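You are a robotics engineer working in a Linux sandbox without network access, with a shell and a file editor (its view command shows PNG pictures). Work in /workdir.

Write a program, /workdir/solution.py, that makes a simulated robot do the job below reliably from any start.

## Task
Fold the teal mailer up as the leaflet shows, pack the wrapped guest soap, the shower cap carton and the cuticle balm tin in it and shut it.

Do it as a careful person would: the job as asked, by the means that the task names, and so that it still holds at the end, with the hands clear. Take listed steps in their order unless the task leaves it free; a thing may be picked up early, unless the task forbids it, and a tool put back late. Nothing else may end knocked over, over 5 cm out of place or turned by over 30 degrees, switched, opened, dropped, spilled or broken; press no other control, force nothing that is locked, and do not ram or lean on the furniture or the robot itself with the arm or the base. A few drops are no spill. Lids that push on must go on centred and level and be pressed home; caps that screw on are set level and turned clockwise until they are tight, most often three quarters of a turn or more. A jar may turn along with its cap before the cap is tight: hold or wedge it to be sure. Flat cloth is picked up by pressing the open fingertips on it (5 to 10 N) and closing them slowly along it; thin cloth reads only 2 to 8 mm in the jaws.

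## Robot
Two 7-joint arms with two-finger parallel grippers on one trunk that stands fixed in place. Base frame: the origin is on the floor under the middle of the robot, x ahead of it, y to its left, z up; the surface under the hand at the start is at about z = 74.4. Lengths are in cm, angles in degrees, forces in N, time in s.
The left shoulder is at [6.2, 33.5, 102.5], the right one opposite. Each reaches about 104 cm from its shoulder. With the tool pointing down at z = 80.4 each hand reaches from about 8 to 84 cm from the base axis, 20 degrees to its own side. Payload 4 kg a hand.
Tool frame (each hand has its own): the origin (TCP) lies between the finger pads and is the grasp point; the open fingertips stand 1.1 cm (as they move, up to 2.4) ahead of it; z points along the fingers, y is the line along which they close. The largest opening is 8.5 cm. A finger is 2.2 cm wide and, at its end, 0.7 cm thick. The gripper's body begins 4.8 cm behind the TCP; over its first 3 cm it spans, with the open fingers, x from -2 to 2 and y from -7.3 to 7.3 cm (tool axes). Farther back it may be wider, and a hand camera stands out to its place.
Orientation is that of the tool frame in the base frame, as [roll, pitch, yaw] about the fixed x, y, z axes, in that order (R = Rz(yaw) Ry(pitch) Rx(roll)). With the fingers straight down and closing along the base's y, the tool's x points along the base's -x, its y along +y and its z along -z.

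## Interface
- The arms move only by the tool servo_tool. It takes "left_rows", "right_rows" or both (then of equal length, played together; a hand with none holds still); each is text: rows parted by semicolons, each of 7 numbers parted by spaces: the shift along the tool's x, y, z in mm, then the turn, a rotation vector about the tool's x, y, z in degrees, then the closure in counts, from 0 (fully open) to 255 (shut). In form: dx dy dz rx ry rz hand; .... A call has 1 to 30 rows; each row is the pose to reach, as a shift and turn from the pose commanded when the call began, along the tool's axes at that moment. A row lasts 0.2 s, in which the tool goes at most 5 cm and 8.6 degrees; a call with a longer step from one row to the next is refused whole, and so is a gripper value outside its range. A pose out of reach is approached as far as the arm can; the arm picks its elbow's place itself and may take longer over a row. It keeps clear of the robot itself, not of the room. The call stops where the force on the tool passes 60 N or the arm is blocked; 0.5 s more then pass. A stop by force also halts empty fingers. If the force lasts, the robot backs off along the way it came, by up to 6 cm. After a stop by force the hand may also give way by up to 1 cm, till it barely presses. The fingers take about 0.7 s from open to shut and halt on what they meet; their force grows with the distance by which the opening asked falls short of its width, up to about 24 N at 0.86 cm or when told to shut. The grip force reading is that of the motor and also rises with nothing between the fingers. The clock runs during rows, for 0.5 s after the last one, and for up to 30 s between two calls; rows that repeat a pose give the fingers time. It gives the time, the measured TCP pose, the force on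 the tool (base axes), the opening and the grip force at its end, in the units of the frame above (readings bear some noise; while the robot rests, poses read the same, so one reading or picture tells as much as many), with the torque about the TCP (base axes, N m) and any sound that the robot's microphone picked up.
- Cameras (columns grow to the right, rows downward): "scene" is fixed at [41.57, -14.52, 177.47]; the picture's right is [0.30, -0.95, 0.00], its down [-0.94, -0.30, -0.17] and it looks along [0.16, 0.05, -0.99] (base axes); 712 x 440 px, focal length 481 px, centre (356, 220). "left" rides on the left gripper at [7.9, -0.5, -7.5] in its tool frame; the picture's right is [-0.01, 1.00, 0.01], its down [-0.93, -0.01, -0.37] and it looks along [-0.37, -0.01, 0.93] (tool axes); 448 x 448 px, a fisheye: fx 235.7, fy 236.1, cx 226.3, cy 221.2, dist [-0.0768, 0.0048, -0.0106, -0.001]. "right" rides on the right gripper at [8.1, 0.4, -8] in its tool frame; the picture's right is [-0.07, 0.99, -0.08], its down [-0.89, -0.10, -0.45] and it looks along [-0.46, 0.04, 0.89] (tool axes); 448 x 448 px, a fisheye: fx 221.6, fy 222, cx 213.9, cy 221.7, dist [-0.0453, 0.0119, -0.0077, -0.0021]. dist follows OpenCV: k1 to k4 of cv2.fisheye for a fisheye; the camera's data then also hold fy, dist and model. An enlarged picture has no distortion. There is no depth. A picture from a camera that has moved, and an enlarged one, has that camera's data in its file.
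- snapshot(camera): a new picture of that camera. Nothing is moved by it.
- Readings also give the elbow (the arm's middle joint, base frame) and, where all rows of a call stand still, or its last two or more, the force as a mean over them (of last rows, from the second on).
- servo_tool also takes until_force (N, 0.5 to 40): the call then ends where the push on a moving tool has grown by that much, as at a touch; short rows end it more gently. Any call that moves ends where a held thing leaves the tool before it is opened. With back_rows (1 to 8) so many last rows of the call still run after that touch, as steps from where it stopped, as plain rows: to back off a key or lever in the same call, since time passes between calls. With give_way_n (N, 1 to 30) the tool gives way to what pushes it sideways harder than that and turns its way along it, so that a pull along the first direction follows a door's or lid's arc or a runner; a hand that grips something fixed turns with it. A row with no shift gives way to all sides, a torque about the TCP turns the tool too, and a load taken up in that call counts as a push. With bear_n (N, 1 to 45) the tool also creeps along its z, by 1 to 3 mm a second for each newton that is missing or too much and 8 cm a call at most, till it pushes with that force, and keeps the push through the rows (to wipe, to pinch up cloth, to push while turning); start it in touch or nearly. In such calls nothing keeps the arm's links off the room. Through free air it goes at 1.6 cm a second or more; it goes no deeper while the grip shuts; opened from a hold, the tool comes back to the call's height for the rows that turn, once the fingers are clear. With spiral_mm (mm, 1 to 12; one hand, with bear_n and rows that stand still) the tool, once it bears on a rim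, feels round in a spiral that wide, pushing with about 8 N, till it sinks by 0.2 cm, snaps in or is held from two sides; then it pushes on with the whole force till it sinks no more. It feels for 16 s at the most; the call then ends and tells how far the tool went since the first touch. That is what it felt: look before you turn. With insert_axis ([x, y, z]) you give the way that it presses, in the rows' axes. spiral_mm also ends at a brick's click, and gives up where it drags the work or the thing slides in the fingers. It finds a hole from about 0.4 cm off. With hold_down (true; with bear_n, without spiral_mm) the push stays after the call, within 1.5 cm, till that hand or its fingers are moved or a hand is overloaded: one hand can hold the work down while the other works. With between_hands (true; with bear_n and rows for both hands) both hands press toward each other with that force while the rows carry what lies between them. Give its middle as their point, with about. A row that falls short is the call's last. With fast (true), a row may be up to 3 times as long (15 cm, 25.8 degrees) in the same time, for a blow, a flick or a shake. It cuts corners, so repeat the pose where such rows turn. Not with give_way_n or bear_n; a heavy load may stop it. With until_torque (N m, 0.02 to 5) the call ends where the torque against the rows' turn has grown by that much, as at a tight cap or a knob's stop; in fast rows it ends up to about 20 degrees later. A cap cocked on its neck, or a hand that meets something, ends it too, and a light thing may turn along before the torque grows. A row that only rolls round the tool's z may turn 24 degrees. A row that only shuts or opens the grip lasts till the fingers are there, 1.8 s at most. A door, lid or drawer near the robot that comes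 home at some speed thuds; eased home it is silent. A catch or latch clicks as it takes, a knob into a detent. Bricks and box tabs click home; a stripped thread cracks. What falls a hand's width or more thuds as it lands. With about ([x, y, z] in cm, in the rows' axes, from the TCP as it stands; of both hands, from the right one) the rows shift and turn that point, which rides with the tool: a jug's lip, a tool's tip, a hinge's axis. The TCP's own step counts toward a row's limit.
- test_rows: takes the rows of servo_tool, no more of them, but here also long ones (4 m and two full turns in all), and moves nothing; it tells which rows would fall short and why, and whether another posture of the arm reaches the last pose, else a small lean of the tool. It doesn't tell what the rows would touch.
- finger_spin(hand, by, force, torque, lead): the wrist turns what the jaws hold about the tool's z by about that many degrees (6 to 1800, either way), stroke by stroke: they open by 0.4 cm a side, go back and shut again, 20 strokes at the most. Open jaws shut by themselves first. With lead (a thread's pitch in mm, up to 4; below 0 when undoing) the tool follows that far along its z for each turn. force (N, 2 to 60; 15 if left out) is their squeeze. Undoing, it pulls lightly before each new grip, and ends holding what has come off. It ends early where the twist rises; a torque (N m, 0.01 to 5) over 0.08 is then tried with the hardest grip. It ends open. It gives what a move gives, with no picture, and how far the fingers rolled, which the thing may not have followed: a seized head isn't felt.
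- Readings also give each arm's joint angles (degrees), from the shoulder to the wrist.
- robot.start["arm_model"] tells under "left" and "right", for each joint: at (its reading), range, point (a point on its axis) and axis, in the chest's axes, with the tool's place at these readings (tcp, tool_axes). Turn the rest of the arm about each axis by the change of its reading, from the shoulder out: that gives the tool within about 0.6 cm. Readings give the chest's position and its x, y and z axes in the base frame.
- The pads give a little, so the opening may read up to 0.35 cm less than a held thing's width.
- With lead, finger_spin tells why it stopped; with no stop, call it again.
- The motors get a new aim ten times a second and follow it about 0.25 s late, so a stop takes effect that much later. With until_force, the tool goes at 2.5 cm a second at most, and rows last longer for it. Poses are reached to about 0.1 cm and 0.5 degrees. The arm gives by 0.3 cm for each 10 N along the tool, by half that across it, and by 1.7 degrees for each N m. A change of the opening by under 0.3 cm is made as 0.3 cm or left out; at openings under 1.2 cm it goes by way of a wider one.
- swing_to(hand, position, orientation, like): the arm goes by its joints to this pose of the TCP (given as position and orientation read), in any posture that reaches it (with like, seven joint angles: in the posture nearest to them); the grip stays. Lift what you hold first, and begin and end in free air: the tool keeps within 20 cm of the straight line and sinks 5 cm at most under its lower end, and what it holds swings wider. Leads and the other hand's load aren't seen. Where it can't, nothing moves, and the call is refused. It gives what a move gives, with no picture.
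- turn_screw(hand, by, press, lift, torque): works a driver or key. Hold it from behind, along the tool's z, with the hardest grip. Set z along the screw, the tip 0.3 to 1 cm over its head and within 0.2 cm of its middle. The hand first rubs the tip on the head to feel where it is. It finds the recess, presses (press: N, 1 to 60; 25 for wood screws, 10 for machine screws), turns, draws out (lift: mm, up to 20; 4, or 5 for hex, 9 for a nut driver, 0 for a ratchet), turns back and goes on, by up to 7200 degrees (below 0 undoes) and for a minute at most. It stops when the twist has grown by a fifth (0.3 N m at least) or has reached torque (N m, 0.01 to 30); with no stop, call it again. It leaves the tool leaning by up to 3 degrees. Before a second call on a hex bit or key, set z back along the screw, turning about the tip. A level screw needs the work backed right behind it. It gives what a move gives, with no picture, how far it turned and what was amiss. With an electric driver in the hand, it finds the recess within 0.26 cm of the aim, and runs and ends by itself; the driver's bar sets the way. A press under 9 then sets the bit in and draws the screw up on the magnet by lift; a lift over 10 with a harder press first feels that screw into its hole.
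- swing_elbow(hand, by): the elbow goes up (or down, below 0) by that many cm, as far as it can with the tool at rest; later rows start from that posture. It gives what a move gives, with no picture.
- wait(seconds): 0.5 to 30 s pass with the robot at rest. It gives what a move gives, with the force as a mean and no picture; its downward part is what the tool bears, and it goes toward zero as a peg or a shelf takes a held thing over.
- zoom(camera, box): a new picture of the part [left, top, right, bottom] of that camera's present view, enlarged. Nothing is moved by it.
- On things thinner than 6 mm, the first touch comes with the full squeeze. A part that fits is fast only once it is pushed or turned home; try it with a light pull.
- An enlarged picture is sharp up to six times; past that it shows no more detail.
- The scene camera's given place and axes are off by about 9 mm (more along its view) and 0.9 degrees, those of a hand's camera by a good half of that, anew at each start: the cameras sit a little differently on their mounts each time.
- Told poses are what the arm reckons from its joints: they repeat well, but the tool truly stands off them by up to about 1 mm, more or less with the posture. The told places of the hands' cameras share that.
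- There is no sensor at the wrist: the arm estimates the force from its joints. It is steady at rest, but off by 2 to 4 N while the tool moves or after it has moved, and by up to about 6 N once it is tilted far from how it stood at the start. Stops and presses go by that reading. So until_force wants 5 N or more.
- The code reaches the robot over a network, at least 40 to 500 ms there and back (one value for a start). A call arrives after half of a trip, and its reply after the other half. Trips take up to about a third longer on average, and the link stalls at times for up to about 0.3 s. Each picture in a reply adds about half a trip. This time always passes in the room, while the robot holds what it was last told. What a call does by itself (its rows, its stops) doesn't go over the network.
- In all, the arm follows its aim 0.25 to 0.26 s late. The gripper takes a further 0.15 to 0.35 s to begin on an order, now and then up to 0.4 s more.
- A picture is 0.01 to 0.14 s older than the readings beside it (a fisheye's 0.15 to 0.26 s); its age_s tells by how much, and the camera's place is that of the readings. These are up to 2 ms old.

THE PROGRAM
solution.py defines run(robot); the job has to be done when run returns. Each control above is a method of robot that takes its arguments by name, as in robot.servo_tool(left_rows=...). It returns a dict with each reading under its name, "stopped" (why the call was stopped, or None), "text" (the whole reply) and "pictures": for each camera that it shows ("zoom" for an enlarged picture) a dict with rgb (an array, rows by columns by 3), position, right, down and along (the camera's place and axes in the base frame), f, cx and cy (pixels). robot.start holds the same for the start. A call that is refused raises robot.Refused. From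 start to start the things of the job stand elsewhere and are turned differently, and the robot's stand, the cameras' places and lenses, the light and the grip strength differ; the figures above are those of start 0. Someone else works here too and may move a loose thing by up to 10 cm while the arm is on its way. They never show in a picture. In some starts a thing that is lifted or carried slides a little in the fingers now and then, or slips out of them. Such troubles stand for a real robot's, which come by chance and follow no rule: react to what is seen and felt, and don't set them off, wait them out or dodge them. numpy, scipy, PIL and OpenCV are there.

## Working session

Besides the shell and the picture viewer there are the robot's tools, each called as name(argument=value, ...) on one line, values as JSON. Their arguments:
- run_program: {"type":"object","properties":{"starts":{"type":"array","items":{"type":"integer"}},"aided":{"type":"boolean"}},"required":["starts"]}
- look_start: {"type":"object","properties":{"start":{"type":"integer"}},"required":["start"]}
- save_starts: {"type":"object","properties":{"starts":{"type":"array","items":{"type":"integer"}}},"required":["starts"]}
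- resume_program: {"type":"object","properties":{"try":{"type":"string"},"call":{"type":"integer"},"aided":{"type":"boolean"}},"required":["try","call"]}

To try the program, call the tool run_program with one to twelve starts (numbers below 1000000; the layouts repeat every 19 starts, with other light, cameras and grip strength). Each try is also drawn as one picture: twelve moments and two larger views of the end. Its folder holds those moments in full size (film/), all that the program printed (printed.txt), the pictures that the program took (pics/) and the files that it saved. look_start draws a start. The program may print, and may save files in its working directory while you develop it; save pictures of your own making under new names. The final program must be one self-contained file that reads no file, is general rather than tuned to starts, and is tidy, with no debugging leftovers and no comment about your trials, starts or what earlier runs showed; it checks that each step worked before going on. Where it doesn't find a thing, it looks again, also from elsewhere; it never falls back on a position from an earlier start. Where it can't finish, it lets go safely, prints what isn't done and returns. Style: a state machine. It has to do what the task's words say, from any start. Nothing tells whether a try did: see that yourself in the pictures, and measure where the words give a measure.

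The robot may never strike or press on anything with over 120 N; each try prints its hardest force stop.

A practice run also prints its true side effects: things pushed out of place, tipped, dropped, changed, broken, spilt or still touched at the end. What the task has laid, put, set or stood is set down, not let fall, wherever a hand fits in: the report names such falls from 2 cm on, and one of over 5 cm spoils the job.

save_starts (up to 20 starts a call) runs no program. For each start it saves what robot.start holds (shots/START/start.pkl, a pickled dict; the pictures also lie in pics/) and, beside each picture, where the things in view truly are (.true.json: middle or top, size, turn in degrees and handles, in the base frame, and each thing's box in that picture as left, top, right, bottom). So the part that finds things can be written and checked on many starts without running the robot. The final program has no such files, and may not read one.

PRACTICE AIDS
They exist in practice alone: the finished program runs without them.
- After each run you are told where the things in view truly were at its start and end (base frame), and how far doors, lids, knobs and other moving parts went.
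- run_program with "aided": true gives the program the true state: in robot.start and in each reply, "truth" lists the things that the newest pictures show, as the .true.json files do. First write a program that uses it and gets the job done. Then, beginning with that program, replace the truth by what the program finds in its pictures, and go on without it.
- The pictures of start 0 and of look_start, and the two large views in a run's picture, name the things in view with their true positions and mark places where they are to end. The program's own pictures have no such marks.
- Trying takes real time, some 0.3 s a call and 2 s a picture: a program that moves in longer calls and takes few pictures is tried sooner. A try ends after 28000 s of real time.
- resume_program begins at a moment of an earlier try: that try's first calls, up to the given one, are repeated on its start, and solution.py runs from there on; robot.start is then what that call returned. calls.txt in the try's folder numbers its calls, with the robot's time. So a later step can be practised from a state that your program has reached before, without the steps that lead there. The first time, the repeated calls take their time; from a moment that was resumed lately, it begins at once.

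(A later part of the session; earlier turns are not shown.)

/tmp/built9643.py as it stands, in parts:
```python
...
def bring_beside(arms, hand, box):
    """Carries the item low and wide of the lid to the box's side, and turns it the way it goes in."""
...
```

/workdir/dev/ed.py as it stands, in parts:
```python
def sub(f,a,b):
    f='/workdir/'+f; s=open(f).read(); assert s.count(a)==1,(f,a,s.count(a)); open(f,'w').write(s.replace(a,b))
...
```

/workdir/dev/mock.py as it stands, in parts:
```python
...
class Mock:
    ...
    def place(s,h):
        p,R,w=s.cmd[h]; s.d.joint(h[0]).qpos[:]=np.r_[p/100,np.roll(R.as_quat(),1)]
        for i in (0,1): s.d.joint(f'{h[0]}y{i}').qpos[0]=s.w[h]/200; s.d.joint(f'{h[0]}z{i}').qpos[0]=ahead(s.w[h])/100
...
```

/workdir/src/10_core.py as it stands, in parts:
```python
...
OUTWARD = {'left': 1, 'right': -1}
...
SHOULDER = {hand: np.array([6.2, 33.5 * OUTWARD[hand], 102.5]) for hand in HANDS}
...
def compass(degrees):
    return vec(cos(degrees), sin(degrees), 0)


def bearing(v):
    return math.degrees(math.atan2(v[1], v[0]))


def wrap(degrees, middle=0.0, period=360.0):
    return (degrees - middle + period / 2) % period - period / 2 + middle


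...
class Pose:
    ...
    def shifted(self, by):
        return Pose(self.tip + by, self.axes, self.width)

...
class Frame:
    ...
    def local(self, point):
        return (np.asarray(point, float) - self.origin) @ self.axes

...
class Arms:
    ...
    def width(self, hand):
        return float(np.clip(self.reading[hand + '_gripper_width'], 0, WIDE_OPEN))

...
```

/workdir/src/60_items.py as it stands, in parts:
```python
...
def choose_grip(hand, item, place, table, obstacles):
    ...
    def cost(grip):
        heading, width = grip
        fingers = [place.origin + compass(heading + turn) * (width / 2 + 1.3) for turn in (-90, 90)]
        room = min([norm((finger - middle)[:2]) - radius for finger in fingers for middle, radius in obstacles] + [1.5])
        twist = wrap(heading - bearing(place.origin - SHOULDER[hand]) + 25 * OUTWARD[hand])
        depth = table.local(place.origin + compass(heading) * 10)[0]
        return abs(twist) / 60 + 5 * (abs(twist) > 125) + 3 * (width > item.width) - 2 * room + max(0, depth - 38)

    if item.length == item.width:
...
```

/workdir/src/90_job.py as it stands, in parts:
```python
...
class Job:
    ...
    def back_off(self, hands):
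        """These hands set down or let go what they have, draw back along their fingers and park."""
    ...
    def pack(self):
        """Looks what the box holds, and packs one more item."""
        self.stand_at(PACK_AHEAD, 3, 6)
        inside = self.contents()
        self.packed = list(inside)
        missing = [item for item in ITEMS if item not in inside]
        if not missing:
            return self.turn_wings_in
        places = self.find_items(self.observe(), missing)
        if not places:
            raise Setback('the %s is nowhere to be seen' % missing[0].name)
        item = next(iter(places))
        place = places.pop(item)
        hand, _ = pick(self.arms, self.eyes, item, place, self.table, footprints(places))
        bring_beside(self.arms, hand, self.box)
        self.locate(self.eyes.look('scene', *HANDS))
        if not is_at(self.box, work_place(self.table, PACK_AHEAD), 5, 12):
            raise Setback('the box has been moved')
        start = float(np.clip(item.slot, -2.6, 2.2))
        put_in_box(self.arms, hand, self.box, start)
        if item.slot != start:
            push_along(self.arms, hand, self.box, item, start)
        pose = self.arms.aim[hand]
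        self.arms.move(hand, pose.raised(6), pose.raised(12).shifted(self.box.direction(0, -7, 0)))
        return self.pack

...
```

```bash
cd /workdir && cat src/50_walls.py src/70_lid.py; cat dev/B dev/MA dev/MS dev/ed.py
```

```text
# ------------------------------------------------------------------- folding

LOWEST_WALL = 45


def lift_front_wall(arms, box, lifter):
    """From below, where the wall's end hangs over the table's edge."""
    holder, frame = OTHER[lifter], box.mirrored(OUTWARD[lifter])

    def at(*tip):
        return under_edge(box, lifter, *tip)

    def pushing(angle):
        return at(7.2, -5.6 - 4.3 * cos(angle), 0.1 + 4.3 * sin(angle)).resting(frame.direction(0, -sin(angle), -cos(angle)))

    arms.together({lifter: [frame.pose((5, -11, 4), 90, 20, -140)], holder: [frame.pose((1, 3, 4), 90, 25, 90, 7)]})
    arms.press({holder: [frame.pose((1, 3, CARD), 90, 25, 90, 7).resting(Z)]}, 22)
    arms.move(lifter, at(6.5, -13, 1.0), at(6.5, -13, 0.5))
    dbg(JOB, 'over', frame, joints=True)  #D
    if arms.move(lifter, at(6.5, -13, -1.9), until_force=9):
        raise Setback('the table reaches farther out than it looked')
    under = [at(7.2, -5.4 - 5.8 * cos(angle), 5.8 * sin(angle) - 1.9) for angle in (0, 0, 15, 30)]
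    arms.move(lifter, *under, *map(pushing, range(45, 136, 15)), step=1)
    dbg(JOB, 'up', frame, joints=True)  #D
    arms.move(lifter, *map(pushing, (110, 85, 60)), frame.pose((7, -12, 3), 75, 30, -135), frame.pose((6, -12, 9), 110))
    arms.move(holder, *arms.letting_go(holder, 8))
    dbg(JOB, 'free', frame)  #D


def wall_grip(box, hand, angle=90, width=0.0):
    """The pose in which a hand holds the front wall, standing at that angle, by its faces."""
    frame = box.mirrored(-OUTWARD[hand])
    return frame.pose((4.2, -5.6, 3.3), 180, 28, 0, width).turned(box.axes[:, 0] * (90 - angle), box.point(0, -5.6, 0.1))


def take_wall(arms, box, hand, angle):
    if angle < LOWEST_WALL:
        raise Setback('the front wall lies too low to be taken')
    grip = wall_grip(box, hand, angle)
    arms.move(hand, grip.opened(4).backed(7), grip.opened(4).backed(5), grip.opened(4), grip.opened(2), *[grip] * 5)
    if not arms.holds(hand):
        raise Setback('the fingers missed the front wall')


def leave_wall(arms, hand):
    grip = arms.aim[hand]
    arms.move(hand, *[grip.opened(2.5)] * 4, grip.opened(2.5).backed(8))


def crease_back_wall(arms, box, holder):
    """The lid is pinned to the table and the base is carried over it by the front wall."""
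    pinner = OTHER[holder]
    frame = box.mirrored(-OUTWARD[pinner])

    def carried(angle):
        wall = np.interp(angle, (0, 50), (70, 90))
        return wall_grip(box, holder, wall).shifted(box.direction(0, 1 - cos(angle), sin(angle)) * 11.2)

    spot = frame.pose((6.5, 20.5, CARD), 90, 35, 0).resting(Z)
    arms.press({pinner: [spot.raised(8), spot]}, 14)
    arms.move(holder, *map(carried, np.linspace(0, 141, 15)), step=2)
    dbg(JOB, 'back over', box, pic=True)  #D
    arms.move(holder, *map(carried, np.linspace(141, 75, 7)))
    arms.move(pinner, *arms.letting_go(pinner), frame.pose((22, 17, 5), 90, 35, 0), frame.pose((28, 10, 12), 90, 35, 0))
    arms.move(holder, *map(carried, np.linspace(75, 0, 8)))
    dbg(JOB, 'back up', box, pic=True)  #D


def fold_ears(arms, box, hand, back_angle):
    """Both ears of one side go far inward, so that they spring back to nearly square."""
    frame = box.mirrored(-OUTWARD[hand])

    def pushing(end, wall, angle, *posture):
        up, inward = vec(0, end * cos(wall), sin(wall)), vec(0, -end * sin(wall), cos(wall))
        tip = vec(9.33, 5.6 * end, 0.1) + up * 2.6 + 3.8 * (X * cos(angle) + inward * sin(angle))
        pose = frame.pose(tip, *posture).resting(frame.direction(*(X * sin(angle) - inward * cos(angle))))
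        return pose.raised(max(0, 1.4 - frame.local(pose.tip)[2]))

    def back(angle):
        return pushing(1, np.interp(angle, (-35, 60, 180), (54, 64, 43)), angle,
                       *(np.interp(angle, (60, 150), ends) for ends in ((180, 140), (58, 45), (0, -40))))

    def front(angle):
        return pushing(-1, 90, angle, 130, 20, np.interp(angle, (0, 150), (-50, 20)))

    behind = back(-35).shifted(frame.direction(0, 7 * cos(back_angle) - 3.3, 0))
    arms.together({hand: [behind.backed(9), behind], OTHER[hand]: [wall_grip(box, OTHER[hand])]})
    dbg(JOB, 'behind', frame)  #D
    arms.move(hand, back(-35), *map(back, range(-20, 181, 20)))
    dbg(JOB, 'back ear', frame, pic=True)  #D
    arms.move(hand, *map(back, (140, 115, 90, 70)), back(70).backed(8), front(-30).raised(7), front(-30))
    arms.move(hand, *map(front, range(-20, 171, 19)))
    dbg(JOB, 'front ear', frame)  #D
    arms.move(hand, *map(front, (140, 115, 90, 65)), front(65).backed(8))
    dbg(JOB, 'ears', frame, pic=True)  #D


def side_push(frame, outer, top, roll=0):
    """The pose that pushes a side to these angles of its outer wall and of each crease at its top."""
    inner = outer + 2 * top
    spot = vec(9.58, -0.5, 0.1) + sum(length * vec(cos(a), 0, sin(a)) for length, a in ((5.8, outer), (0.49, outer + top), (2.9, inner)))
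    finger = spot + vec(sin(inner), 0, -cos(inner)) * np.interp(top, (0, 45, 80), (0.6, 0.5, 0.15))
    lean = np.interp(top, (33, 45, 65), (50, 35, 0)) + roll * 1.6
    width = max(0, np.interp(top, (0, 10, 45, 58), (0, 10.6, 10.3, 9.8)) - finger[0]) / cos(lean)
    pose = frame.pose(finger + X * width / 2, 90, 26, -90, width)
    return tipped(frame, pose.turned(frame.direction(0, lean, 0) * frame.side, frame.point(*finger)), roll)


def tipped(frame, pose, roll):
    return pose.turned(frame.direction(0, -roll, 0) * frame.side, frame.point(-9.58, 0, 0))


def crease_side(arms, box, hand, wall_angle):
    """The holder tips the box so that the hand gets under the side and can bend it up."""
    holder, frame = OTHER[hand], box.mirrored(-OUTWARD[hand])
    grip = wall_grip(box, holder, wall_angle)
    flat, end = side_push(frame, 0, 0), side_push(frame, 30, 0)
    arms.together({holder: [grip, tipped(frame, grip, 20)],
                   hand: [flat.shifted(frame.direction(6, 0, rise)) for rise in (10, 2.3)]})
    dbg(JOB, 'tipped', frame)  #D
    arms.move(hand, flat.shifted(frame.direction(-0.5, 0, 2.3)), side_push(frame, 0, 0, 10))
    dbg(JOB, 'under', frame, joints=True)  #D
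    rising = [(outer, np.interp(outer, (0, 60), (20, 0))) for outer in range(0, 91, 10)]
    arms.together({holder: [tipped(frame, grip, roll) for _, roll in rising],
                   hand: [side_push(frame, outer, 0, roll) for outer, roll in rising]})
    dbg(JOB, 'raised', frame)  #D
    arms.move(hand, *[side_push(frame, outer, 0) for outer in (75, 60, 45)],
              end.shifted(frame.direction(3, 0, 0)), end.shifted(frame.direction(5, 0, 8)))


def from_the_side(box, hand, *tips):
    return [box.mirrored(-OUTWARD[hand]).pose(tip, 180, 70, 0, WIDE_OPEN) for tip in tips]


def brace_walls(arms, box, hand, back_angle):
    """One finger stands the back wall up from behind, the other presses the front ear down."""
    low = np.interp(back_angle, (28, 44), (3.4, 5.5))
    *way, spot = from_the_side(box, hand, (21, 6, 12), (17, 13.5, low), (10.3, 13.5, low), (10.3, 9, 6.5), (10, 6, 8),
                               (8.4, 1.55, 8), (8.4, 1.55, 6.8), (8.4, 1.55, 6.25))
    arms.move(hand, *way)
    dbg(JOB, 'upright', box, joints=True)  #D
    arms.settle({hand: spot}, 10)
    dbg(JOB, 'held', box, pic=True)  #D
    if abs(arms.measured(hand).tip[2] - spot.tip[2]) > 0.6:
        raise Setback('the fingers have not come to rest on the ears')


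def leave_brace(arms, box, hand):
    """On its way out the hand tips the lid back a little, so that the side can rise clear of the wing."""
    arms.move(hand, *arms.letting_go(hand), *from_the_side(box, hand, (10.5, 4, 11), (10.5, 9, 11), (10.5, 11.3, 11)), step=2.5)
    dbg(JOB, 'tipped', box)  #D
    arms.move(hand, *from_the_side(box, hand, (10.5, 6, 11), (19, 6, 14)))


def roll_side(arms, box, hand, curled):
    """Stands the side up and rolls its inner wall down over the ears."""
    frame = box.mirrored(-OUTWARD[hand])
    if curled:
        way = [side_push(frame, 90, 45).turned(frame.direction(0, angle, 0) * frame.side, frame.point(9.58, 0, 0.1))
               for angle in (38, 25, 12, 0)]
        arms.move(hand, way[0].backed(7), *way)
    else:
        start = side_push(frame, 25, 0)
        arms.move(hand, start.shifted(frame.direction(5, 0, 10)), start.shifted(frame.direction(4, 0, 0)),
                  *[side_push(frame, outer, 0) for outer in range(30, 91, 10)])
    dbg(JOB, 'raised', frame)  #D
    if arms.move(hand, *[side_push(frame, 90, top) for top in range(50 if curled else 5, 81, 5)], step=0.4, until_force=15):
        raise Setback('the inner wall has caught on something')
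    dbg(JOB, 'rolled', frame)  #D


def lock_side(arms, box, hand):
    """A squeeze brings the inner wall's tabs over their slots; the palm then pushes them home.

    A bracing hand eases off meanwhile, as it would hold the front wall in under the side's top."""
    frame, holder, before = box.mirrored(-OUTWARD[hand]), OTHER[hand], arms.clicks
    hold = arms.aim[holder]

    def astride(tip, width, lean=32):
        return frame.pose(tip, 90, lean, -90, width)

    if arms.move(hand, astride((8.8, 0.8, 2.8), 2.2, 29), astride((8.8, 1.5, 1.3), 2.4), step=0.5, until_force=30):
        raise Setback('the fingers do not get down astride the side')
    arms.move(hand, astride((9.1, 1.5, 1.2), 1.4), *[astride((9.33, 1.5, 1.2), 0)] * 5, step=0.5)
    dbg(JOB, 'closed', frame)  #D
    if arms.width(hand) < 0.9:
        arms.together({hand: [astride((9.33, 1.5, 1.2), 0.63)] * 4 + [astride((9.33, 2, 1.6), 0.63, 41)],
                       holder: [hold.shifted(-1.3 * arms.preload.get(holder, 0))]}, turn=3)
        for height in np.arange(1.2, -0.9, -0.25):
            if arms.clicks < before + 2:
                arms.move(hand, astride((9.33, 2, height), 0.63, 41), step=0.2)
                dbg(JOB, 'seated', frame)  #D
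    free, unwound = astride((9.33, 2, 1.9), 3.5, 41), side_push(frame, 90, 0).axes
    arms.together({holder: [hold], hand: [free.opened(1), *[free] * 3, free.backed(8),
                                          *[Pose(frame.point(u, -3, 12), unwound, free.width) for u in (12, 22)]]})
    dbg(JOB, 'side', frame, pic=True)  #D
    return arms.clicks > before


# ------------------------------------------------------------------- the lid

def on_lid(frame, tip, posture, lid, tuck=0.0, wing=0.0):
    """A pose that is given from the hinge of the upright lid, carried along as its creases fold."""
    hinge = vec(0, 5.6, 5.9)
    axis = frame.direction(frame.side, 0, 0)
    pose = frame.pose(hinge + tip, *posture).turned(-Z * wing * frame.side, frame.point(*hinge + X * 8.75))
    return pose.turned(axis * tuck, frame.point(*hinge + Z * 10.97)).turned(axis * lid, frame.point(*hinge))


def fold_wings(arms, box, slope, wings):
    """Each hand takes a wing and turns it in, and together they lower the wings into the box."""
    def grip(hand, turned=0.0, lowered=0.0):
        return on_lid(box.mirrored(-OUTWARD[hand]), (11.7, 0, 7.1), [180], slope + (45 - slope) * lowered,
                      wing=wings[hand] + (98 - wings[hand]) * turned)

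    arms.park(*HANDS, posture=ELBOW_WIDE)
    arms.together({hand: [grip(hand).opened(5).backed(9), grip(hand).opened(5), grip(hand).opened(2.5), *[grip(hand)] * 4]
                   for hand in HANDS})
    dbg(JOB, 'wings taken', box, pic=True)  #D
    if not all(map(arms.holds, HANDS)):
        raise Setback('the fingers missed a wing')
    arms.together({hand: [grip(hand, part, 0.06) for part in np.linspace(0, 1, 15)]
                   + [grip(hand, 1, part) for part in np.linspace(0.12, 1, 7)] for hand in HANDS})
    dbg(JOB, 'wings in', box, pic=True, joints=True)  #D


def leave_wing(arms, box, hand):
    pose, outward = arms.aim[hand].opened(1.5), box.direction(-OUTWARD[hand], 0, 0)
    arms.move(hand, *[pose] * 4, pose.backed(3.5), pose.backed(3.5).shifted(outward * 3), pose.shifted(outward * 8))
    dbg(JOB, 'released', box)  #D


def tuck_grip(box, hand, slope, tuck=0.0, width=0.0):
    return on_lid(box.mirrored(-OUTWARD[hand]), (5.6, 0, 13.6), (0, 80, 0, width), slope, tuck)


def take_tuck(arms, box, hand, slope, tuck):
    grip = tuck_grip(box, hand, slope, tuck)
    arms.move(hand, box.mirrored(-OUTWARD[hand]).pose((20, -5, 20), 20, 40, 0, 3),
              grip.opened(3.5).backed(7), grip.opened(3.5), *[grip] * 5)
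    dbg(JOB, 'tuck taken', box, pic=True)  #D
    if not arms.holds(hand):
        raise Setback('the fingers missed the tuck flap')


def press_rim(arms, box, hand):
    frame = box.mirrored(-OUTWARD[hand])
    rim = frame.pose((10.1, 0, 5.85), 180, 18, 0, 5)
    arms.press({hand: [rim.shifted(frame.direction(8, 0, 5)), rim]}, 12)
    dbg(JOB, 'rim', box)  #D


def crease_tuck(arms, box, hand):
    """The tuck flap is bent back against the lid, which the wings hold in the box."""
    angles = [(54, 0), (62, 0), *[(slope, (70 - slope) * 1.7) for slope in range(70, 41, -4)],
              *[(42, tuck) for tuck in range(55, 96, 8)]]
    arms.move(hand, *[tuck_grip(box, hand, *pair) for pair in angles])
    dbg(JOB, 'tuck bent', box, pic=True, joints=True)  #D
    free = tuck_grip(box, hand, 48, 44, 2.5)
    arms.move(hand, tuck_grip(box, hand, 44, 75), tuck_grip(box, hand, 46, 60), free.opened(0), *[free] * 4, free.backed(6))
    dbg(JOB, 'tuck free', box, pic=True)  #D


def tuck_in(arms, box, hand):
    """One finger bends the tuck flap under while the other lowers the lid."""
    frame = box.mirrored(-OUTWARD[hand])

    def astride(lid, tuck):
        flap = frame.local(on_lid(frame, (2.5, 0.1, 14.3), [0], lid, tuck).tip)
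        span = frame.local(on_lid(frame, (2.5, 0.4, 6.3), [0], lid).tip) - flap
        lean = max(0, bearing(span[1:]))
        return frame.pose(flap + vec(0, cos(lean), sin(lean)) * norm(span) / 2, 0, lean, -90, norm(span))

    arms.move(hand, astride(46, 44).shifted(frame.direction(12, 0, 5)), astride(46, 44).raised(4), astride(46, 44).raised(1))
    arms.move(hand, *[astride(46 + (tuck - 44) / 11, tuck) for tuck in range(44, 121, 4)], step=0.5)
    dbg(JOB, 'tuck under', box, pic=True)  #D
    arms.move(hand, *[astride(lid, min(120, 188 - lid)) for lid in range(54, 71, 2)], step=0.5)
    dbg(JOB, 'tuck in', box, pic=True, joints=True)  #D

    def pressing(lid, lean, width):
        top = frame.local(on_lid(frame, (2.5, 0.3, 6.3), [0], lid).tip)
        return frame.pose(top - vec(0, cos(lean), sin(lean)) * width / 2, 0, lean, -90, width)

    arms.move(hand, pressing(73, 28, 4.9), pressing(76, 15, 5.2), pressing(79, 0, 5.8), step=0.5)
    dbg(JOB, 'half', box, pic=True)  #D
    arms.move(hand, pressing(81, -12, 6), pressing(86, -14, 6), pressing(92, -14, 6), step=0.5)
    dbg(JOB, 'pressed', box, pic=True)  #D
    arms.move(hand, arms.aim[hand].raised(8))
    dbg(JOB, 'shut', box, pic=True)  #D
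#!/bin/bash
# build: B exp.py -> experiment build; B -> final build
cd /workdir
if [ -n "$1" ]; then cat src/*.py dev/debug.py dev/$1 > solution.py; else cat src/*.py | grep -v '#D$' > solution.py; fi
python3 -c "import solution" 
#!/bin/bash
# MA "layouts" "extra kwargs" : replica batch, logs in /tmp/ml
mkdir -p /tmp/ml; rm -f /tmp/ml/*; rm -rf /tmp/srcsnap; cp -r /workdir/src /tmp/srcsnap
echo $1 | tr ' ' '\n' | SRC=/tmp/srcsnap xargs -P 2 -I{} sh -c "nice /workdir/dev/M ${3:-all.py} 'layout={},muc=.27,$2' > /tmp/ml/{}.txt 2>&1"
#!/bin/bash
for f in $(ls /tmp/ml | sort -n); do echo "## $f $(grep -c '^aside.*\[' /tmp/ml/$f) aside $(grep -c '^slid' /tmp/ml/$f) slides"; sed -E "s/'.:swing': 'dev1?[0-9] sink[0-9] [^']*',? ?//g; s/WARN \{\}//" /tmp/ml/$f | grep -E "WARN|SETBACK|Not done|^shut|Error|aside.*None" | sed -E 's/^(shut).*(llw=.*)>>.*/\1 \2/; s/^([^#|]*)[#|].*WARN/\1 WARN/; s/(SETBACK[^#]*)#.*/\1/' | cut -c1-170; done
def sub(f,a,b):
    f='/workdir/'+f; s=open(f).read(); assert s.count(a)==1,(f,a,s.count(a)); open(f,'w').write(s.replace(a,b))
def span(f,a,b,new):
    f='/workdir/'+f; s=open(f).read(); i=s.index(a); j=s.index(b,i) if b else len(s); open(f,'w').write(s[:i]+new+s[j:])
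C,V,S,W,I,L,J=('src/%s.py'%n for n in('10_core','30_vision','40_slide','50_walls','60_items','70_lid','90_job'))
```

```bash
cd /workdir/dev && cat > /tmp/e.py <<'EOF'
from ed import *
sub(I, """        twist = wrap(heading - bearing(place.origin - SHOULDER[hand]) + 25 * OUTWARD[hand])
        depth = table.local(place.origin + compass(heading) * 10)[0]
        return abs(twist) / 60 + 5 * (abs(twist) > 125) + 3 * (width > item.width) - 2 * room + max(0, depth - 38)
""", """        twist = wrap((heading - bearing(place.origin - SHOULDER[hand])) * OUTWARD[hand] + 25)
        depth = table.local(place.origin + compass(heading) * 10)[0]
        return abs(twist) / 60 + 5 * (not -150 < twist < 125) + 3 * (width > item.width) - 2 * room + max(0, depth - 38)
""")
sub(J, """        bring_beside(self.arms, hand, self.box)
""", """        bring_beside(self.arms, hand, self.box)
        taken_by_ends = self.arms.width(hand) > item.width + 1
        if taken_by_ends and self.shifted[item] < 4:
            self.shifted[item] += 1
            self.back_off([hand])
            return self.pack
""")
EOF
python3 - < /tmp/e.py && cd .. && dev/B nopic.py && cat dev/nopic.py && time dev/MA "1 8 12 13 14 16" "quiet=1" nopic.py; dev/MS
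```

```text
PICS=False
## 1.txt 1 aside 2 slides
back up  WARN {'r:j4': 142.1}
behind  WARN {'r:wide': 61.3}
back ear  WARN {'r:wide': 58.0}
front ear  WARN {'r:wide': 62.8}
behind  WARN {'l:wide': 61.3}
back ear  WARN {'l:wide': 58.0}
front ear  WARN {'l:wide': 62.8}
upright  WARN {'r:wide': 59.1}
raised  WARN {'l:wide': 62.2}
fit  WARN {'l:wide': 63.0}
tipped  WARN {'l:wide': 64.1}
raised  WARN {'l:wide': 64.1}
raised  WARN {'r:wide': 63.6}
side  WARN {'r:wide': 59.8}
== pack  WARN {'r:wide': 58.1}
SETBACK the fingers missed the front wall |M[ 0.9 -1. 0.1] 0 0 bw=84 fw=92 lbe=89 lfe=90 liw=92 low=90 lwt=88 rbe=90 rfe=90 riw=91 row=90 rwt=88  >> base/lfe:16 base/rfe:
SETBACK the fingers missed the front wall |M[ 0.5 -2.1 0.1] 1 0 bw=84 fw=84 lbe=89 lfe=90 liw=92 low=90 lwt=88 rbe=90 rfe=90 riw=92 row=90 rwt=88  >> l.pad0/fw:42 lbe/lwt
SETBACK the fingers missed the front wall |M[ 0.5 -1.9 0.1] 1 0 bw=84 fw=84 lbe=89 lfe=90 liw=92 low=90 lwt=88 rbe=89 rfe=90 riw=92 row=90 rwt=88  >> l.pad0/fw:46 lbe/lwt
SETBACK the fingers missed the front wall |M[-0.8 -0.9 0.1] 1 0 bw=84 fw=92 lbe=89 lfe=90 liw=91 low=90 lwt=88 rbe=89 rfe=90 riw=92 row=90 rwt=88  >> base/lfe:16 base/rfe
Not done: shutting the mailer.
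## 8.txt 6 aside 1 slides
  item shower  [ 53.  -44.2] 100 score 0.34 err [-0.   0.1] 0  >>  WARN {'r:wide': 60.4}
  item shower  [ 53.  -44.2] 100 score 0.34 err [0.  0.1] 0  >>  WARN {'r:wide': 60.6}
gripped 11.1  WARN {'r:wide': 59.1}
== make_room  WARN {'r:wide': 64.8}
fit  WARN {'r:wide': 60.9}
== make_room  WARN {'r:wide': 59.6}
back up  WARN {'r:j4': 142.0}
behind  WARN {'r:wide': 61.3}
back ear  WARN {'r:wide': 58.1}
front ear  WARN {'r:wide': 62.8}
behind  WARN {'l:wide': 61.3}
back ear  WARN {'l:wide': 58.1}
front ear  WARN {'l:wide': 62.8}
upright  WARN {'r:wide': 59.1}
raised  WARN {'l:wide': 62.2}
fit  WARN {'l:swing': 'dev17 sink14 [ 54  39 100 105 -53  90  23]'}
tipped  WARN {'l:wide': 64.0}
raised  WARN {'l:wide': 64.0}
raised  WARN {'r:wide': 63.6}
side  WARN {'r:wide': 59.7}
== pack  WARN {'r:wide': 58.1}
wings taken  WARN {'l:wide': 61.5, 'r:wide': 61.5}
shut llw=88 low=91 lwt=89 l=95 rbe=89 rfe=90 riw=92 rlw=87 row=90 rwt=89 tf=84 wra[ 3.4 -0.7 1.1] -4 sho[-5.5 -0.9 1.1] -8 cut[-1. -0.8 1. ] -64  
## 12.txt 2 aside 1 slides
seen T [ 45.1 -14.1  74.2] 0.9794149512459371 {'left': 3.0132031370294936e-11, 'right': 0.0}  >>  WARN {'r:swing': 'dev11 sink10 [  48   24   61   96  -22   73 -128]'}
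back up  WARN {'r:j4': 142.1}
behind  WARN {'r:wide': 61.3}
back ear  WARN {'r:wide': 58.1}
front ear  WARN {'r:wide': 62.8}
behind  WARN {'l:wide': 61.3}
back ear  WARN {'l:wide': 58.1}
front ear  WARN {'l:wide': 62.8}
upright  WARN {'r:wide': 59.1}
raised  WARN {'l:wide': 62.2}
fit  WARN {'l:swing': 'dev17 sink14 [ 54  38  99 105 -53  90  23]'}
tipped  WARN {'l:wide': 64.0}
raised  WARN {'l:wide': 64.0}
raised  WARN {'r:wide': 63.5}
side  WARN {'r:wide': 59.6}
wings taken  WARN {'l:wide': 61.5, 'r:wide': 61.6}
shut llw=88 low=91 lwt=89 l=95 rbe=89 rfe=90 riw=92 rlw=87 row=90 rwt=89 tf=84 wra[ 3.7 -1.4 1. ] -4 sho[-5.8 -1.2 1.1] -6 cut[-0.9 -1.4 1.1] -31  
shut_lid: the lid has not stayed shut
SETBACK the lid has not stayed shut |M[ 0. -0.3 0.1] 0 0 bw=86 fw=84 lbe=89 lfe=89 liw=92 llw=87 low=90 lwt=89 l=95 rbe=89 rfe=90 riw=92 rlw=87 row=90 rwt=89 tf=84
shut llw=88 low=91 lwt=89 l=95 rbe=89 rfe=89 riw=92 rlw=87 row=90 rwt=89 tf=84 wra[ 3.7 -1.9 1. ] -4 sho[-5.8 -1.7 1.1] -5 cut[-0.9 -1.9 1.1] -31  
## 13.txt 6 aside 2 slides
back up  WARN {'l:j4': 142.1}
behind  WARN {'l:wide': 61.3}
back ear  WARN {'l:wide': 58.0}
front ear  WARN {'l:wide': 62.8}
behind  WARN {'r:wide': 61.3}
back ear  WARN {'r:wide': 58.0}
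front ear  WARN {'r:wide': 62.8}
upright  WARN {'l:wide': 59.1}
raised  WARN {'r:wide': 62.2}
fit  WARN {'r:wide': 63.0}
tipped  WARN {'r:wide': 64.0}
raised  WARN {'r:wide': 64.0}
raised  WARN {'l:wide': 64.3}
side  WARN {'l:wide': 60.5}
== pack  WARN {'l:wide': 58.7}
wings taken  WARN {'l:wide': 61.5, 'r:wide': 61.5}
shut llw=88 low=91 lwt=89 l=95 rbe=89 rfe=90 riw=92 rlw=87 row=90 rwt=89 tf=83 wra[ 3.6 -1.1 1.1] -3 sho[-5.8 -1.5 1.1] -10 cut[-1. -1.1 1.1] -43  
shut_lid: the lid has not stayed shut
SETBACK the lid has not stayed shut |M[-0. -0.3 0.1] -0 0 bw=86 fw=84 lbe=89 lfe=89 liw=92 llw=87 low=90 lwt=89 l=95 rbe=89 rfe=90 riw=92 rlw=87 row=90 rwt=89 tf=84
shut llw=88 low=91 lwt=89 l=95 rbe=89 rfe=89 riw=92 rlw=87 row=90 rwt=89 tf=84 wra[ 3.5 -1.6 1.1] -3 sho[-5.9 -1.9 1.1] -10 cut[-1.1 -1.6 1.1] -43  
## 14.txt 2 aside 2 slides
  item wrapped [ 70.2 -31.2] 22 score 0.39 err [ 0.1 -0.1] -0  >>  WARN {'r:leaflet?': 4.5}
  item wrapped [ 70.2 -31. ] 22 score 0.40 err [0.1 0.1] -0  >>  WARN {'r:leaflet?': 5.8}
gripped 12.9  WARN {'r:leaflet?': 5.1}
== make_room  WARN {'r:leaflet?': 4.6, 'r:wide': 58.3}
up  WARN {'r:beam': 0.4}
back over  WARN {'r:j4': 142.0}
back up  WARN {'r:j4': 142.2}
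behind  WARN {'r:wide': 61.4}
back ear  WARN {'r:wide': 58.0}
front ear  WARN {'r:wide': 62.8}
behind  WARN {'l:wide': 61.3}
back ear  WARN {'l:wide': 58.0}
front ear  WARN {'l:wide': 62.8}
upright  WARN {'r:wide': 59.1}
raised  WARN {'l:wide': 62.2}
fit  WARN {'l:wide': 63.0}
tipped  WARN {'l:wide': 64.1}
raised  WARN {'l:wide': 64.1}
raised  WARN {'r:wide': 63.7}
side  WARN {'r:wide': 59.8}
== pack  WARN {'r:wide': 58.1}
wings taken  WARN {'l:wide': 61.6, 'r:wide': 61.5}
shut llw=88 low=91 lwt=89 l=95 rbe=89 rfe=90 riw=92 rlw=87 row=90 rwt=89 tf=83 wra[ 4. -0.8 1.1] -0 sho[-6.3 -1.2 1.1] -9 cut[-0.7 -0.9 1. ] -23  
## 16.txt 2 aside 1 slides
  item wrapped [ 54.6 -44.8] 97 score 0.39 err [0.1 0. ] -0  >>  WARN {'r:wide': 60.1}
  item wrapped [ 54.6 -44.8] 97 score 0.39 err [0.1 0. ] 0  >>  WARN {'r:wide': 60.4}
gripped 11.1  WARN {'r:wide': 59.0}
== make_room  WARN {'r:wide': 58.9}
  item shower  [75.4  9.2] -5 score 0.34 err [ 0.  -0.1] -0  >>  WARN {'l:leaflet?': 3.4}
  item shower  [75.2  9.4] -5 score 0.29 err [-0.2  0.1] -0  >>  WARN {'l:leaflet?': 3.5}
gripped 11.1  WARN {'l:leaflet?': 1.3}
behind  WARN {'l:wide': 61.3}
back ear  WARN {'l:wide': 58.1}
front ear  WARN {'l:wide': 62.7}
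behind  WARN {'r:wide': 61.3}
back ear  WARN {'r:wide': 58.1}
front ear  WARN {'r:wide': 62.7}
upright  WARN {'l:wide': 59.1}
raised  WARN {'r:wide': 62.2}
fit  WARN {'r:swing': 'dev17 sink14 [ 54  38  99 105 -53  89  22]'}
tipped  WARN {'r:wide': 64.0}
raised  WARN {'r:wide': 64.0}
raised  WARN {'l:wide': 63.7}
side  WARN {'l:wide': 59.8}
== pack  WARN {'l:wide': 58.2}
  item wrapped [ 60. -46.] 98 score 0.39 err [ 0. -0.] 0  >>  WARN {'r:wide': 58.9}
  item wrapped [ 60. -46.] 98 score 0.39 err [ 0. -0.] 0  >>  WARN {'r:wide': 59.3}
gripped 11.1  WARN {'r:wide': 58.1}
wings taken  WARN {'l:wide': 61.5, 'r:wide': 61.5}
shut llw=88 low=91 lwt=89 l=95 rbe=89 rfe=90 riw=92 rlw=87 row=90 rwt=89 tf=83 wra[ 3.4 -1. 1.1] -5 sho[-5.8 -1. 1.1] -5 cut[-1. -1. 1.1] -6  
shut_lid: the lid has not stayed shut
SETBACK the lid has not stayed shut |M[ 0.1 -0.3 0.1] 0 0 bw=86 fw=84 lbe=89 lfe=89 liw=92 llw=87 low=90 lwt=89 l=95 rbe=89 rfe=90 riw=92 rlw=87 row=90 rwt=89 tf=84
shut llw=88 low=91 lwt=89 l=95 rbe=89 rfe=89 riw=92 rlw=87 row=90 rwt=89 tf=84 wra[ 3.4 -1.5 1.1] -5 sho[-5.8 -1.5 1.1] -5 cut[-1. -1.5 1.1] -6  
real	4m56.928s
user	9m22.040s
sys	0m1.175s
```

```bash
cd /workdir && grep -n -A14 "== pack" /tmp/ml/1.txt | cut -c1-420 | head -60; echo ....; tail -12 /tmp/ml/12.txt | cut -c1-400; grep -n "leaflet" dev/mock.py
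```

```text
76:== pack #207 wide 60  >> l.pad0/fw:24 l.pad1/fw:24 WARN {'r:wide': 58.1}
77-fit |M[ 0. -0. 0.1] 0.2 bw=84 fw=84 lbe=89 lfe=89 liw=92 low=90 lwt=88 rbe=90 rfe=89 riw=92 row=90 rwt=88  >> l.pad0/fw:24 l.pad1/fw:24 lfe/lwt:3 rfe/rwt:3
78-  item wrapped none 0.10
79-  item shower  none 0.10
80-  item cuticle none 0.10
81-fit |M[0. 0. 0.1] 0.2 bw=84 fw=84 lbe=89 lfe=89 liw=92 low=90 lwt=88 rbe=90 rfe=89 riw=92 row=90 rwt=88
82-  item wrapped [ 32.2 -37.4] 59 score 0.34 err [-0.1  0. ] -2
83-  item shower  [71.4 35.8] 81 score 0.20 err [-0.6 -0.2] 0
84-  item cuticle [ 51.8 -43.4] -16 score 0.24 err [-0.4 -0.2] 39
85-  item wrapped [ 32.4 -37.4] 61 score 0.39 err [0.1 0. ] 0
86-  item wrapped [ 32.2 -37.4] 60 score 0.41 err [-0.1  0. ] -1
87-gripped 6.8 |M[0. 0. 0.1] 0 0 bw=84 fw=84 lbe=89 lfe=90 liw=92 low=90 lwt=88 rbe=90 rfe=90 riw=92 row=90 rwt=88  >> r.pad0/wgs:7 r.pad1/wgs:7
88-fit |M[0. 0. 0.1] 0.2 bw=84 fw=84 lbe=89 lfe=90 liw=92 low=90 lwt=88 rbe=90 rfe=90 riw=92 row=90 rwt=88  >> r.pad0/wgs:7 r.pad1/wgs:7
89-set down |M[0. 0. 0.1] 0 0 bw=84 fw=84 lbe=89 lfe=90 liw=92 low=90 lwt=88 rbe=90 rfe=90 riw=92 row=90 rwt=88 wra[ 2.2 -0.7 1.1] -3  >> r.pad0/wgs:6 r.pad1/wgs:6
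90-pushed |M[0. 0. 0.1] 0 0 bw=84 fw=84 lbe=89 lfe=90 liw=92 low=90 lwt=88 rbe=90 rfe=90 riw=92 row=90 rwt=88 wra[ 4.3 -0.7 1.1] -3  >> base/wgs:2 r.pad1/wgs:1
91:== pack #250 wide 55
92-fit |M[0. 0. 0.1] 0.2 bw=84 fw=84 lbe=89 lfe=90 liw=92 low=90 lwt=88 rbe=90 rfe=90 riw=92 row=90 rwt=88
93-  item wrapped [46.7 -4.1] -4 score 0.39 err [-0.1  0.1] -0
94-  item shower  none 0.10
95-  item cuticle none 0.10
96-fit |M[0. 0. 0.1] 0.2 bw=84 fw=84 lbe=89 lfe=90 liw=92 low=90 lwt=88 rbe=90 rfe=90 riw=92 row=90 rwt=88
97-  item shower  [71.4 35.8] 81 score 0.20 err [-0.6 -0.2] 0
98-  item cuticle [ 51.8 -43.4] -16 score 0.24 err [-0.4 -0.2] 39
99-  item shower  [72.2 36. ] 81 score 0.34 err [0.2 0. ] -0
100-  item shower  [72.2 36. ] 80 score 0.32 err [0.2 0. ] -0
101-gripped 11.1 |M[0. 0. 0.1] 0 0 bw=84 fw=84 lbe=89 lfe=90 liw=92 low=90 lwt=88 rbe=90 rfe=90 riw=92 row=90 rwt=88  >> l.pad0/scc:11 l.pad1/scc:11
102-fit |M[0. 0. 0.1] 0.1 bw=84 fw=84 lbe=89 lfe=90 liw=92 low=90 lwt=88 rbe=90 rfe=90 riw=92 row=90 rwt=88  >> l.pad0/scc:11 l.pad1/scc:11
103-set down |M[0. 0. 0.1] 0 0 bw=84 fw=84 lbe=89 lfe=90 liw=92 low=90 lwt=88 rbe=90 rfe=90 riw=92 row=90 rwt=88 wra[ 4.3 -0.7 1.1] -3 sho[-2.6 -0.7 1.1] 3  >> l.pad0/scc:11 l.pad1/scc:11
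104-pushed |M[0. 0. 0.1] 0 0 bw=84 fw=84 lbe=89 lfe=90 liw=92 low=90 lwt=88 rbe=90 rfe=90 riw=92 row=90 rwt=88 wra[ 4.3 -0.7 1.1] -3 sho[-4.7 -0.7 1.1] 3  >> base/scc:2 l.pad0/scc:1
105:== pack #291 wide 55
106-fit |M[0. 0. 0.1] 0.2 bw=84 fw=84 lbe=89 lfe=90 liw=92 low=90 lwt=88 rbe=90 rfe=90 riw=92 row=90 rwt=88
107-  item wrapped [46.7 -4.1] -4 score 0.39 err [-0.1  0.1] -0
108-  item shower  [46.9  4.7] 3 score 0.35 err [ 0.1 -0.1] -0
109-  item cuticle none 0.10
110-fit |M[ 0. -0. 0.1] 0.1 bw=84 fw=84 lbe=89 lfe=90 liw=92 low=90 lwt=88 rbe=90 rfe=90 riw=92 row=90 rwt=88
111-  item cuticle [ 51.8 -43.4] -16 score 0.24 err [-0.4 -0.2] 39
112-  item cuticle [ 52.2 -43.2] 31 score 0.31 err [-0.  0.] 86
113-  item cuticle [ 52.2 -43.2] 43 score 0.32 err [-0.  0.] -82
114-gripped 11.1 |M[ 0. -0. 0.1] 0 0 bw=84 fw=84 lbe=89 lfe=91 liw=92 low=90 lwt=88 rbe=90 rfe=91 riw=92 row=90 rwt=88  >> r.pad0/cbt:11 r.pad1/cbt:11
115-fit |M[0. 0. 0.1] 0.2 bw=84 fw=84 lbe=89 lfe=91 liw=91 low=90 lwt=88 rbe=90 rfe=91 riw=91 row=90 rwt=88  >> r.pad0/cbt:11 r.pad1/cbt:11
116-set down |M[0. 0. 0.1] 0 0 bw=84 fw=84 lbe=89 lfe=91 liw=91 low=90 lwt=88 rbe=90 rfe=91 riw=91 row=90 rwt=88 wra[ 4.4 -0.7 1.1] -3 sho[-4.7 -0.7 1.1] 3 cut[-0.3 -0.6 1.1] -73  >> base/scc:3 base/wgs:10 r.pad0/cbt:11 r.pad0/scc:3 r.pad1/cbt:11 r.pad1/wgs:9
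117:== pack #328 wide 55
118-fit |M[ 0. -0. 0.1] 0.1 bw=84 fw=84 lbe=89 lfe=91 liw=91 low=90 lwt=88 rbe=90 rfe=91 riw=91 row=90 rwt=88
119-  item wrapped [46.7 -4.1] -4 score 0.39 err [-0.1  0.1] -1
120-  item shower  [46.9  4.7] 3 score 0.35 err [ 0.1 -0.2] 0
121-  item cuticle [46.9  0.5] 42 score 0.31 err [0.  0.1] -64
122-== turn_wings_in #337 wide 55
123-fit |M[ 0. -1.9 0.1] 0.3 bw=84 fw=84 lbe=89 lfe=91 liw=91 low=90 lwt=88 rbe=90 rfe=91 riw=91 row=90 rwt=88
124-turn_wings_in: the fingers missed the front wall
125-SETBACK the fingers missed the front wall |M[ 0.9 -1. 0.1] 0 0 bw=84 fw=92 lbe=89 lfe=90 liw=92 low=90 lwt=88 rbe=90 rfe=90 riw=91 row=90 rwt=88  >> base/lfe:16 base/rfe:16 l.pad0/fw:62 lfe/lwt:2 rfe/rwt:2
126-== turn_wings_in #348 wide 55  >> l.pad0/fw:57
127-fit |M[ 0. -2. 0.1] 0.5 bw=84 fw=84 lbe=90 lfe=90 liw=92 low=90 lwt=88 rbe=90 rfe=90 riw=92 row=90 rwt=88
128-turn_wings_in: the fingers missed the front wall
129-SETBACK the fingers missed the front wall |M[ 0.5 -2.1 0.1] 1 0 bw=84 fw=84 lbe=89 lfe=90 liw=92 low=90 lwt=88 rbe=90 rfe=90 riw=92 row=90 rwt=88  >> l.pad0/fw:42 lbe/lwt:2 lfe/lwt:2 rbe/rwt:2 rfe/rwt:2
130-== turn_wings_in #357 wide 55
131-fit |M[ 0. -2. 0.1] 0.5 bw=84 fw=84 lbe=89 lfe=90 liw=92 low=90 lwt=88 rbe=90 rfe=90 riw=92 row=90 rwt=88
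....
fit |M[ 0. -0.3 0.1] 0.4 bw=86 fw=84 lbe=89 lfe=89 liw=92 llw=87 low=90 lwt=89 l=95 rbe=89 rfe=90 riw=92 rlw=87 row=90 rwt=89 tf=84  >> l.pad0/lwt:4 l.pad1/lwt:4 lfe/lwt:2
shut_lid: the lid has not stayed shut
SETBACK the lid has not stayed shut |M[ 0. -0.3 0.1] 0 0 bw=86 fw=84 lbe=89 lfe=89 liw=92 llw=87 low=90 lwt=89 l=95 rbe=89 rfe=90 riw=92 rlw=87 row=90 rwt=89 tf=84
== shut_lid #403 wide 56  >>  WARN {'l:swing': 'dev4 sink4 [-14  19  -4  96 -20  71  84]', 'r:swing': 'dev4 sink4 [-14  18  -4  97 -21  70  82]'}
rim |M[ 0. -0.3 0.1] 0 0 bw=86 fw=84 lbe=89 lfe=90 liw=92 llw=88 low=90 lwt=89 l=95 rbe=89 rfe=89 riw=92 rlw=87 row=90 rwt=89 tf=84  >> l.pad0/lwt:5 l.pad1/lwt:6 lfe/lwt:2 WARN {'l:swing': 'dev4 sink3 [-56  39 -76  95  17  69  50]', 'r:swing': 'dev4 sink3 [-56  39 -76  95  17  69  50]'}
tuck under |M[ 0.1 -0.3 0.1] 0 0 bw=86 fw=84 lbe=90 lfe=90 liw=92 llw=88 low=91 lwt=89 l=95 rbe=89 rfe=89 riw=92 rlw=87 row=90 rwt=89 tf=84  >> l.pad0/lwt:5 l.pad1/lwt:6 lfe/lwt:2
tuck in |M[ 0.1 -0.3 0.1] 0 0 bw=86 fw=84 lbe=90 lfe=90 liw=92 llw=88 low=91 lwt=89 l=95 rbe=89 rfe=89 riw=92 rlw=87 row=90 rwt=89 tf=84  >> l.pad0/lwt:5 l.pad1/lwt:6 lfe/lwt:2
half |M[ 0.1 -0.3 0.1] 0 0 bw=87 fw=84 lbe=90 lfe=90 liw=92 llw=88 low=91 lwt=89 l=95 rbe=89 rfe=89 riw=92 rlw=87 row=90 rwt=89 tf=84  >> l.pad0/lwt:5 l.pad1/lwt:6 lfe/lwt:2 r.pad0/lid:1
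pressed |M[ 0.1 -0.3 0.1] 0 0 bw=87 fw=84 lbe=90 lfe=90 liw=92 llw=88 low=91 lwt=89 l=95 rbe=89 rfe=89 riw=92 rlw=87 row=90 rwt=89 tf=84  >> l.pad0/lwt:5 l.pad1/lwt:6 lfe/lwt:2
shut |M[ 0.1 -0.3 0.1] 0 0 bw=87 fw=84 lbe=90 lfe=90 liw=92 llw=88 low=91 lwt=89 l=95 rbe=89 rfe=89 riw=92 rlw=87 row=90 rwt=89 tf=84 wra[ 3.7 -1.9 1. ] -4 sho[-5.8 -1.7 1.1] -5 cut[-0.9 -1.9 1.1] -31  >> l.pad0/lwt:5 l.pad1/lwt:6 lfe/lwt:2
fit |M[ 0. -0.2 0.1] 0.2 bw=87 fw=84 lbe=89 lfe=89 liw=92 llw=87 low=90 lwt=89 l=95 rbe=89 rfe=89 riw=92 rlw=87 row=90 rwt=89 tf=84  >> l.pad0/lwt:4 l.pad1/lwt:4 lfe/lwt:2
The mailer is folded, packed and shut.
137:            if v>0 and x[2]<s.T+35 and x[0]>68: W('leaflet?',v)
```

look_start(start=16)

```text
t: 0.0
left_position: [54.3, 2.57, 108.09]
left_orientation: [180.0, 0.0, -179.9]
left_ft_force: [0.0, 0.0, 0.0]
left_wrist_torque: [0.0, 0.0, 0.0]
left_gripper_width: 8.52
left_grip_force: 0.1
left_joint angles: [25.4, 39.0, -17.4, 45.5, 10.9, 96.6, 142.1]
left_elbow: [30.02, 22.19, 135.3]
right_position: [44.29, -43.77, 108.76]
right_orientation: [-179.9, 0.1, -180.0]
right_ft_force: [0.0, 0.0, 0.0]
right_wrist_torque: [0.0, 0.0, 0.0]
right_gripper_width: 8.52
right_grip_force: 0.1
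right_joint angles: [29.6, 16.7, 61.7, 87.0, -14.7, 84.9, -147.6]
right_elbow: [17.4, -27.51, 142.59]
chest position: [-0.01, -0.01, 102.48]
chest axes: [[1.0, 0.0, 0.0], [0.0, 1.0, 0.0], [0.0, 0.0, 1.0]]
pictures: runs/052_start16/pics/000_scene.png, runs/052_start16/pics/000_right.png, runs/052_start16/pics/000_left.png
```

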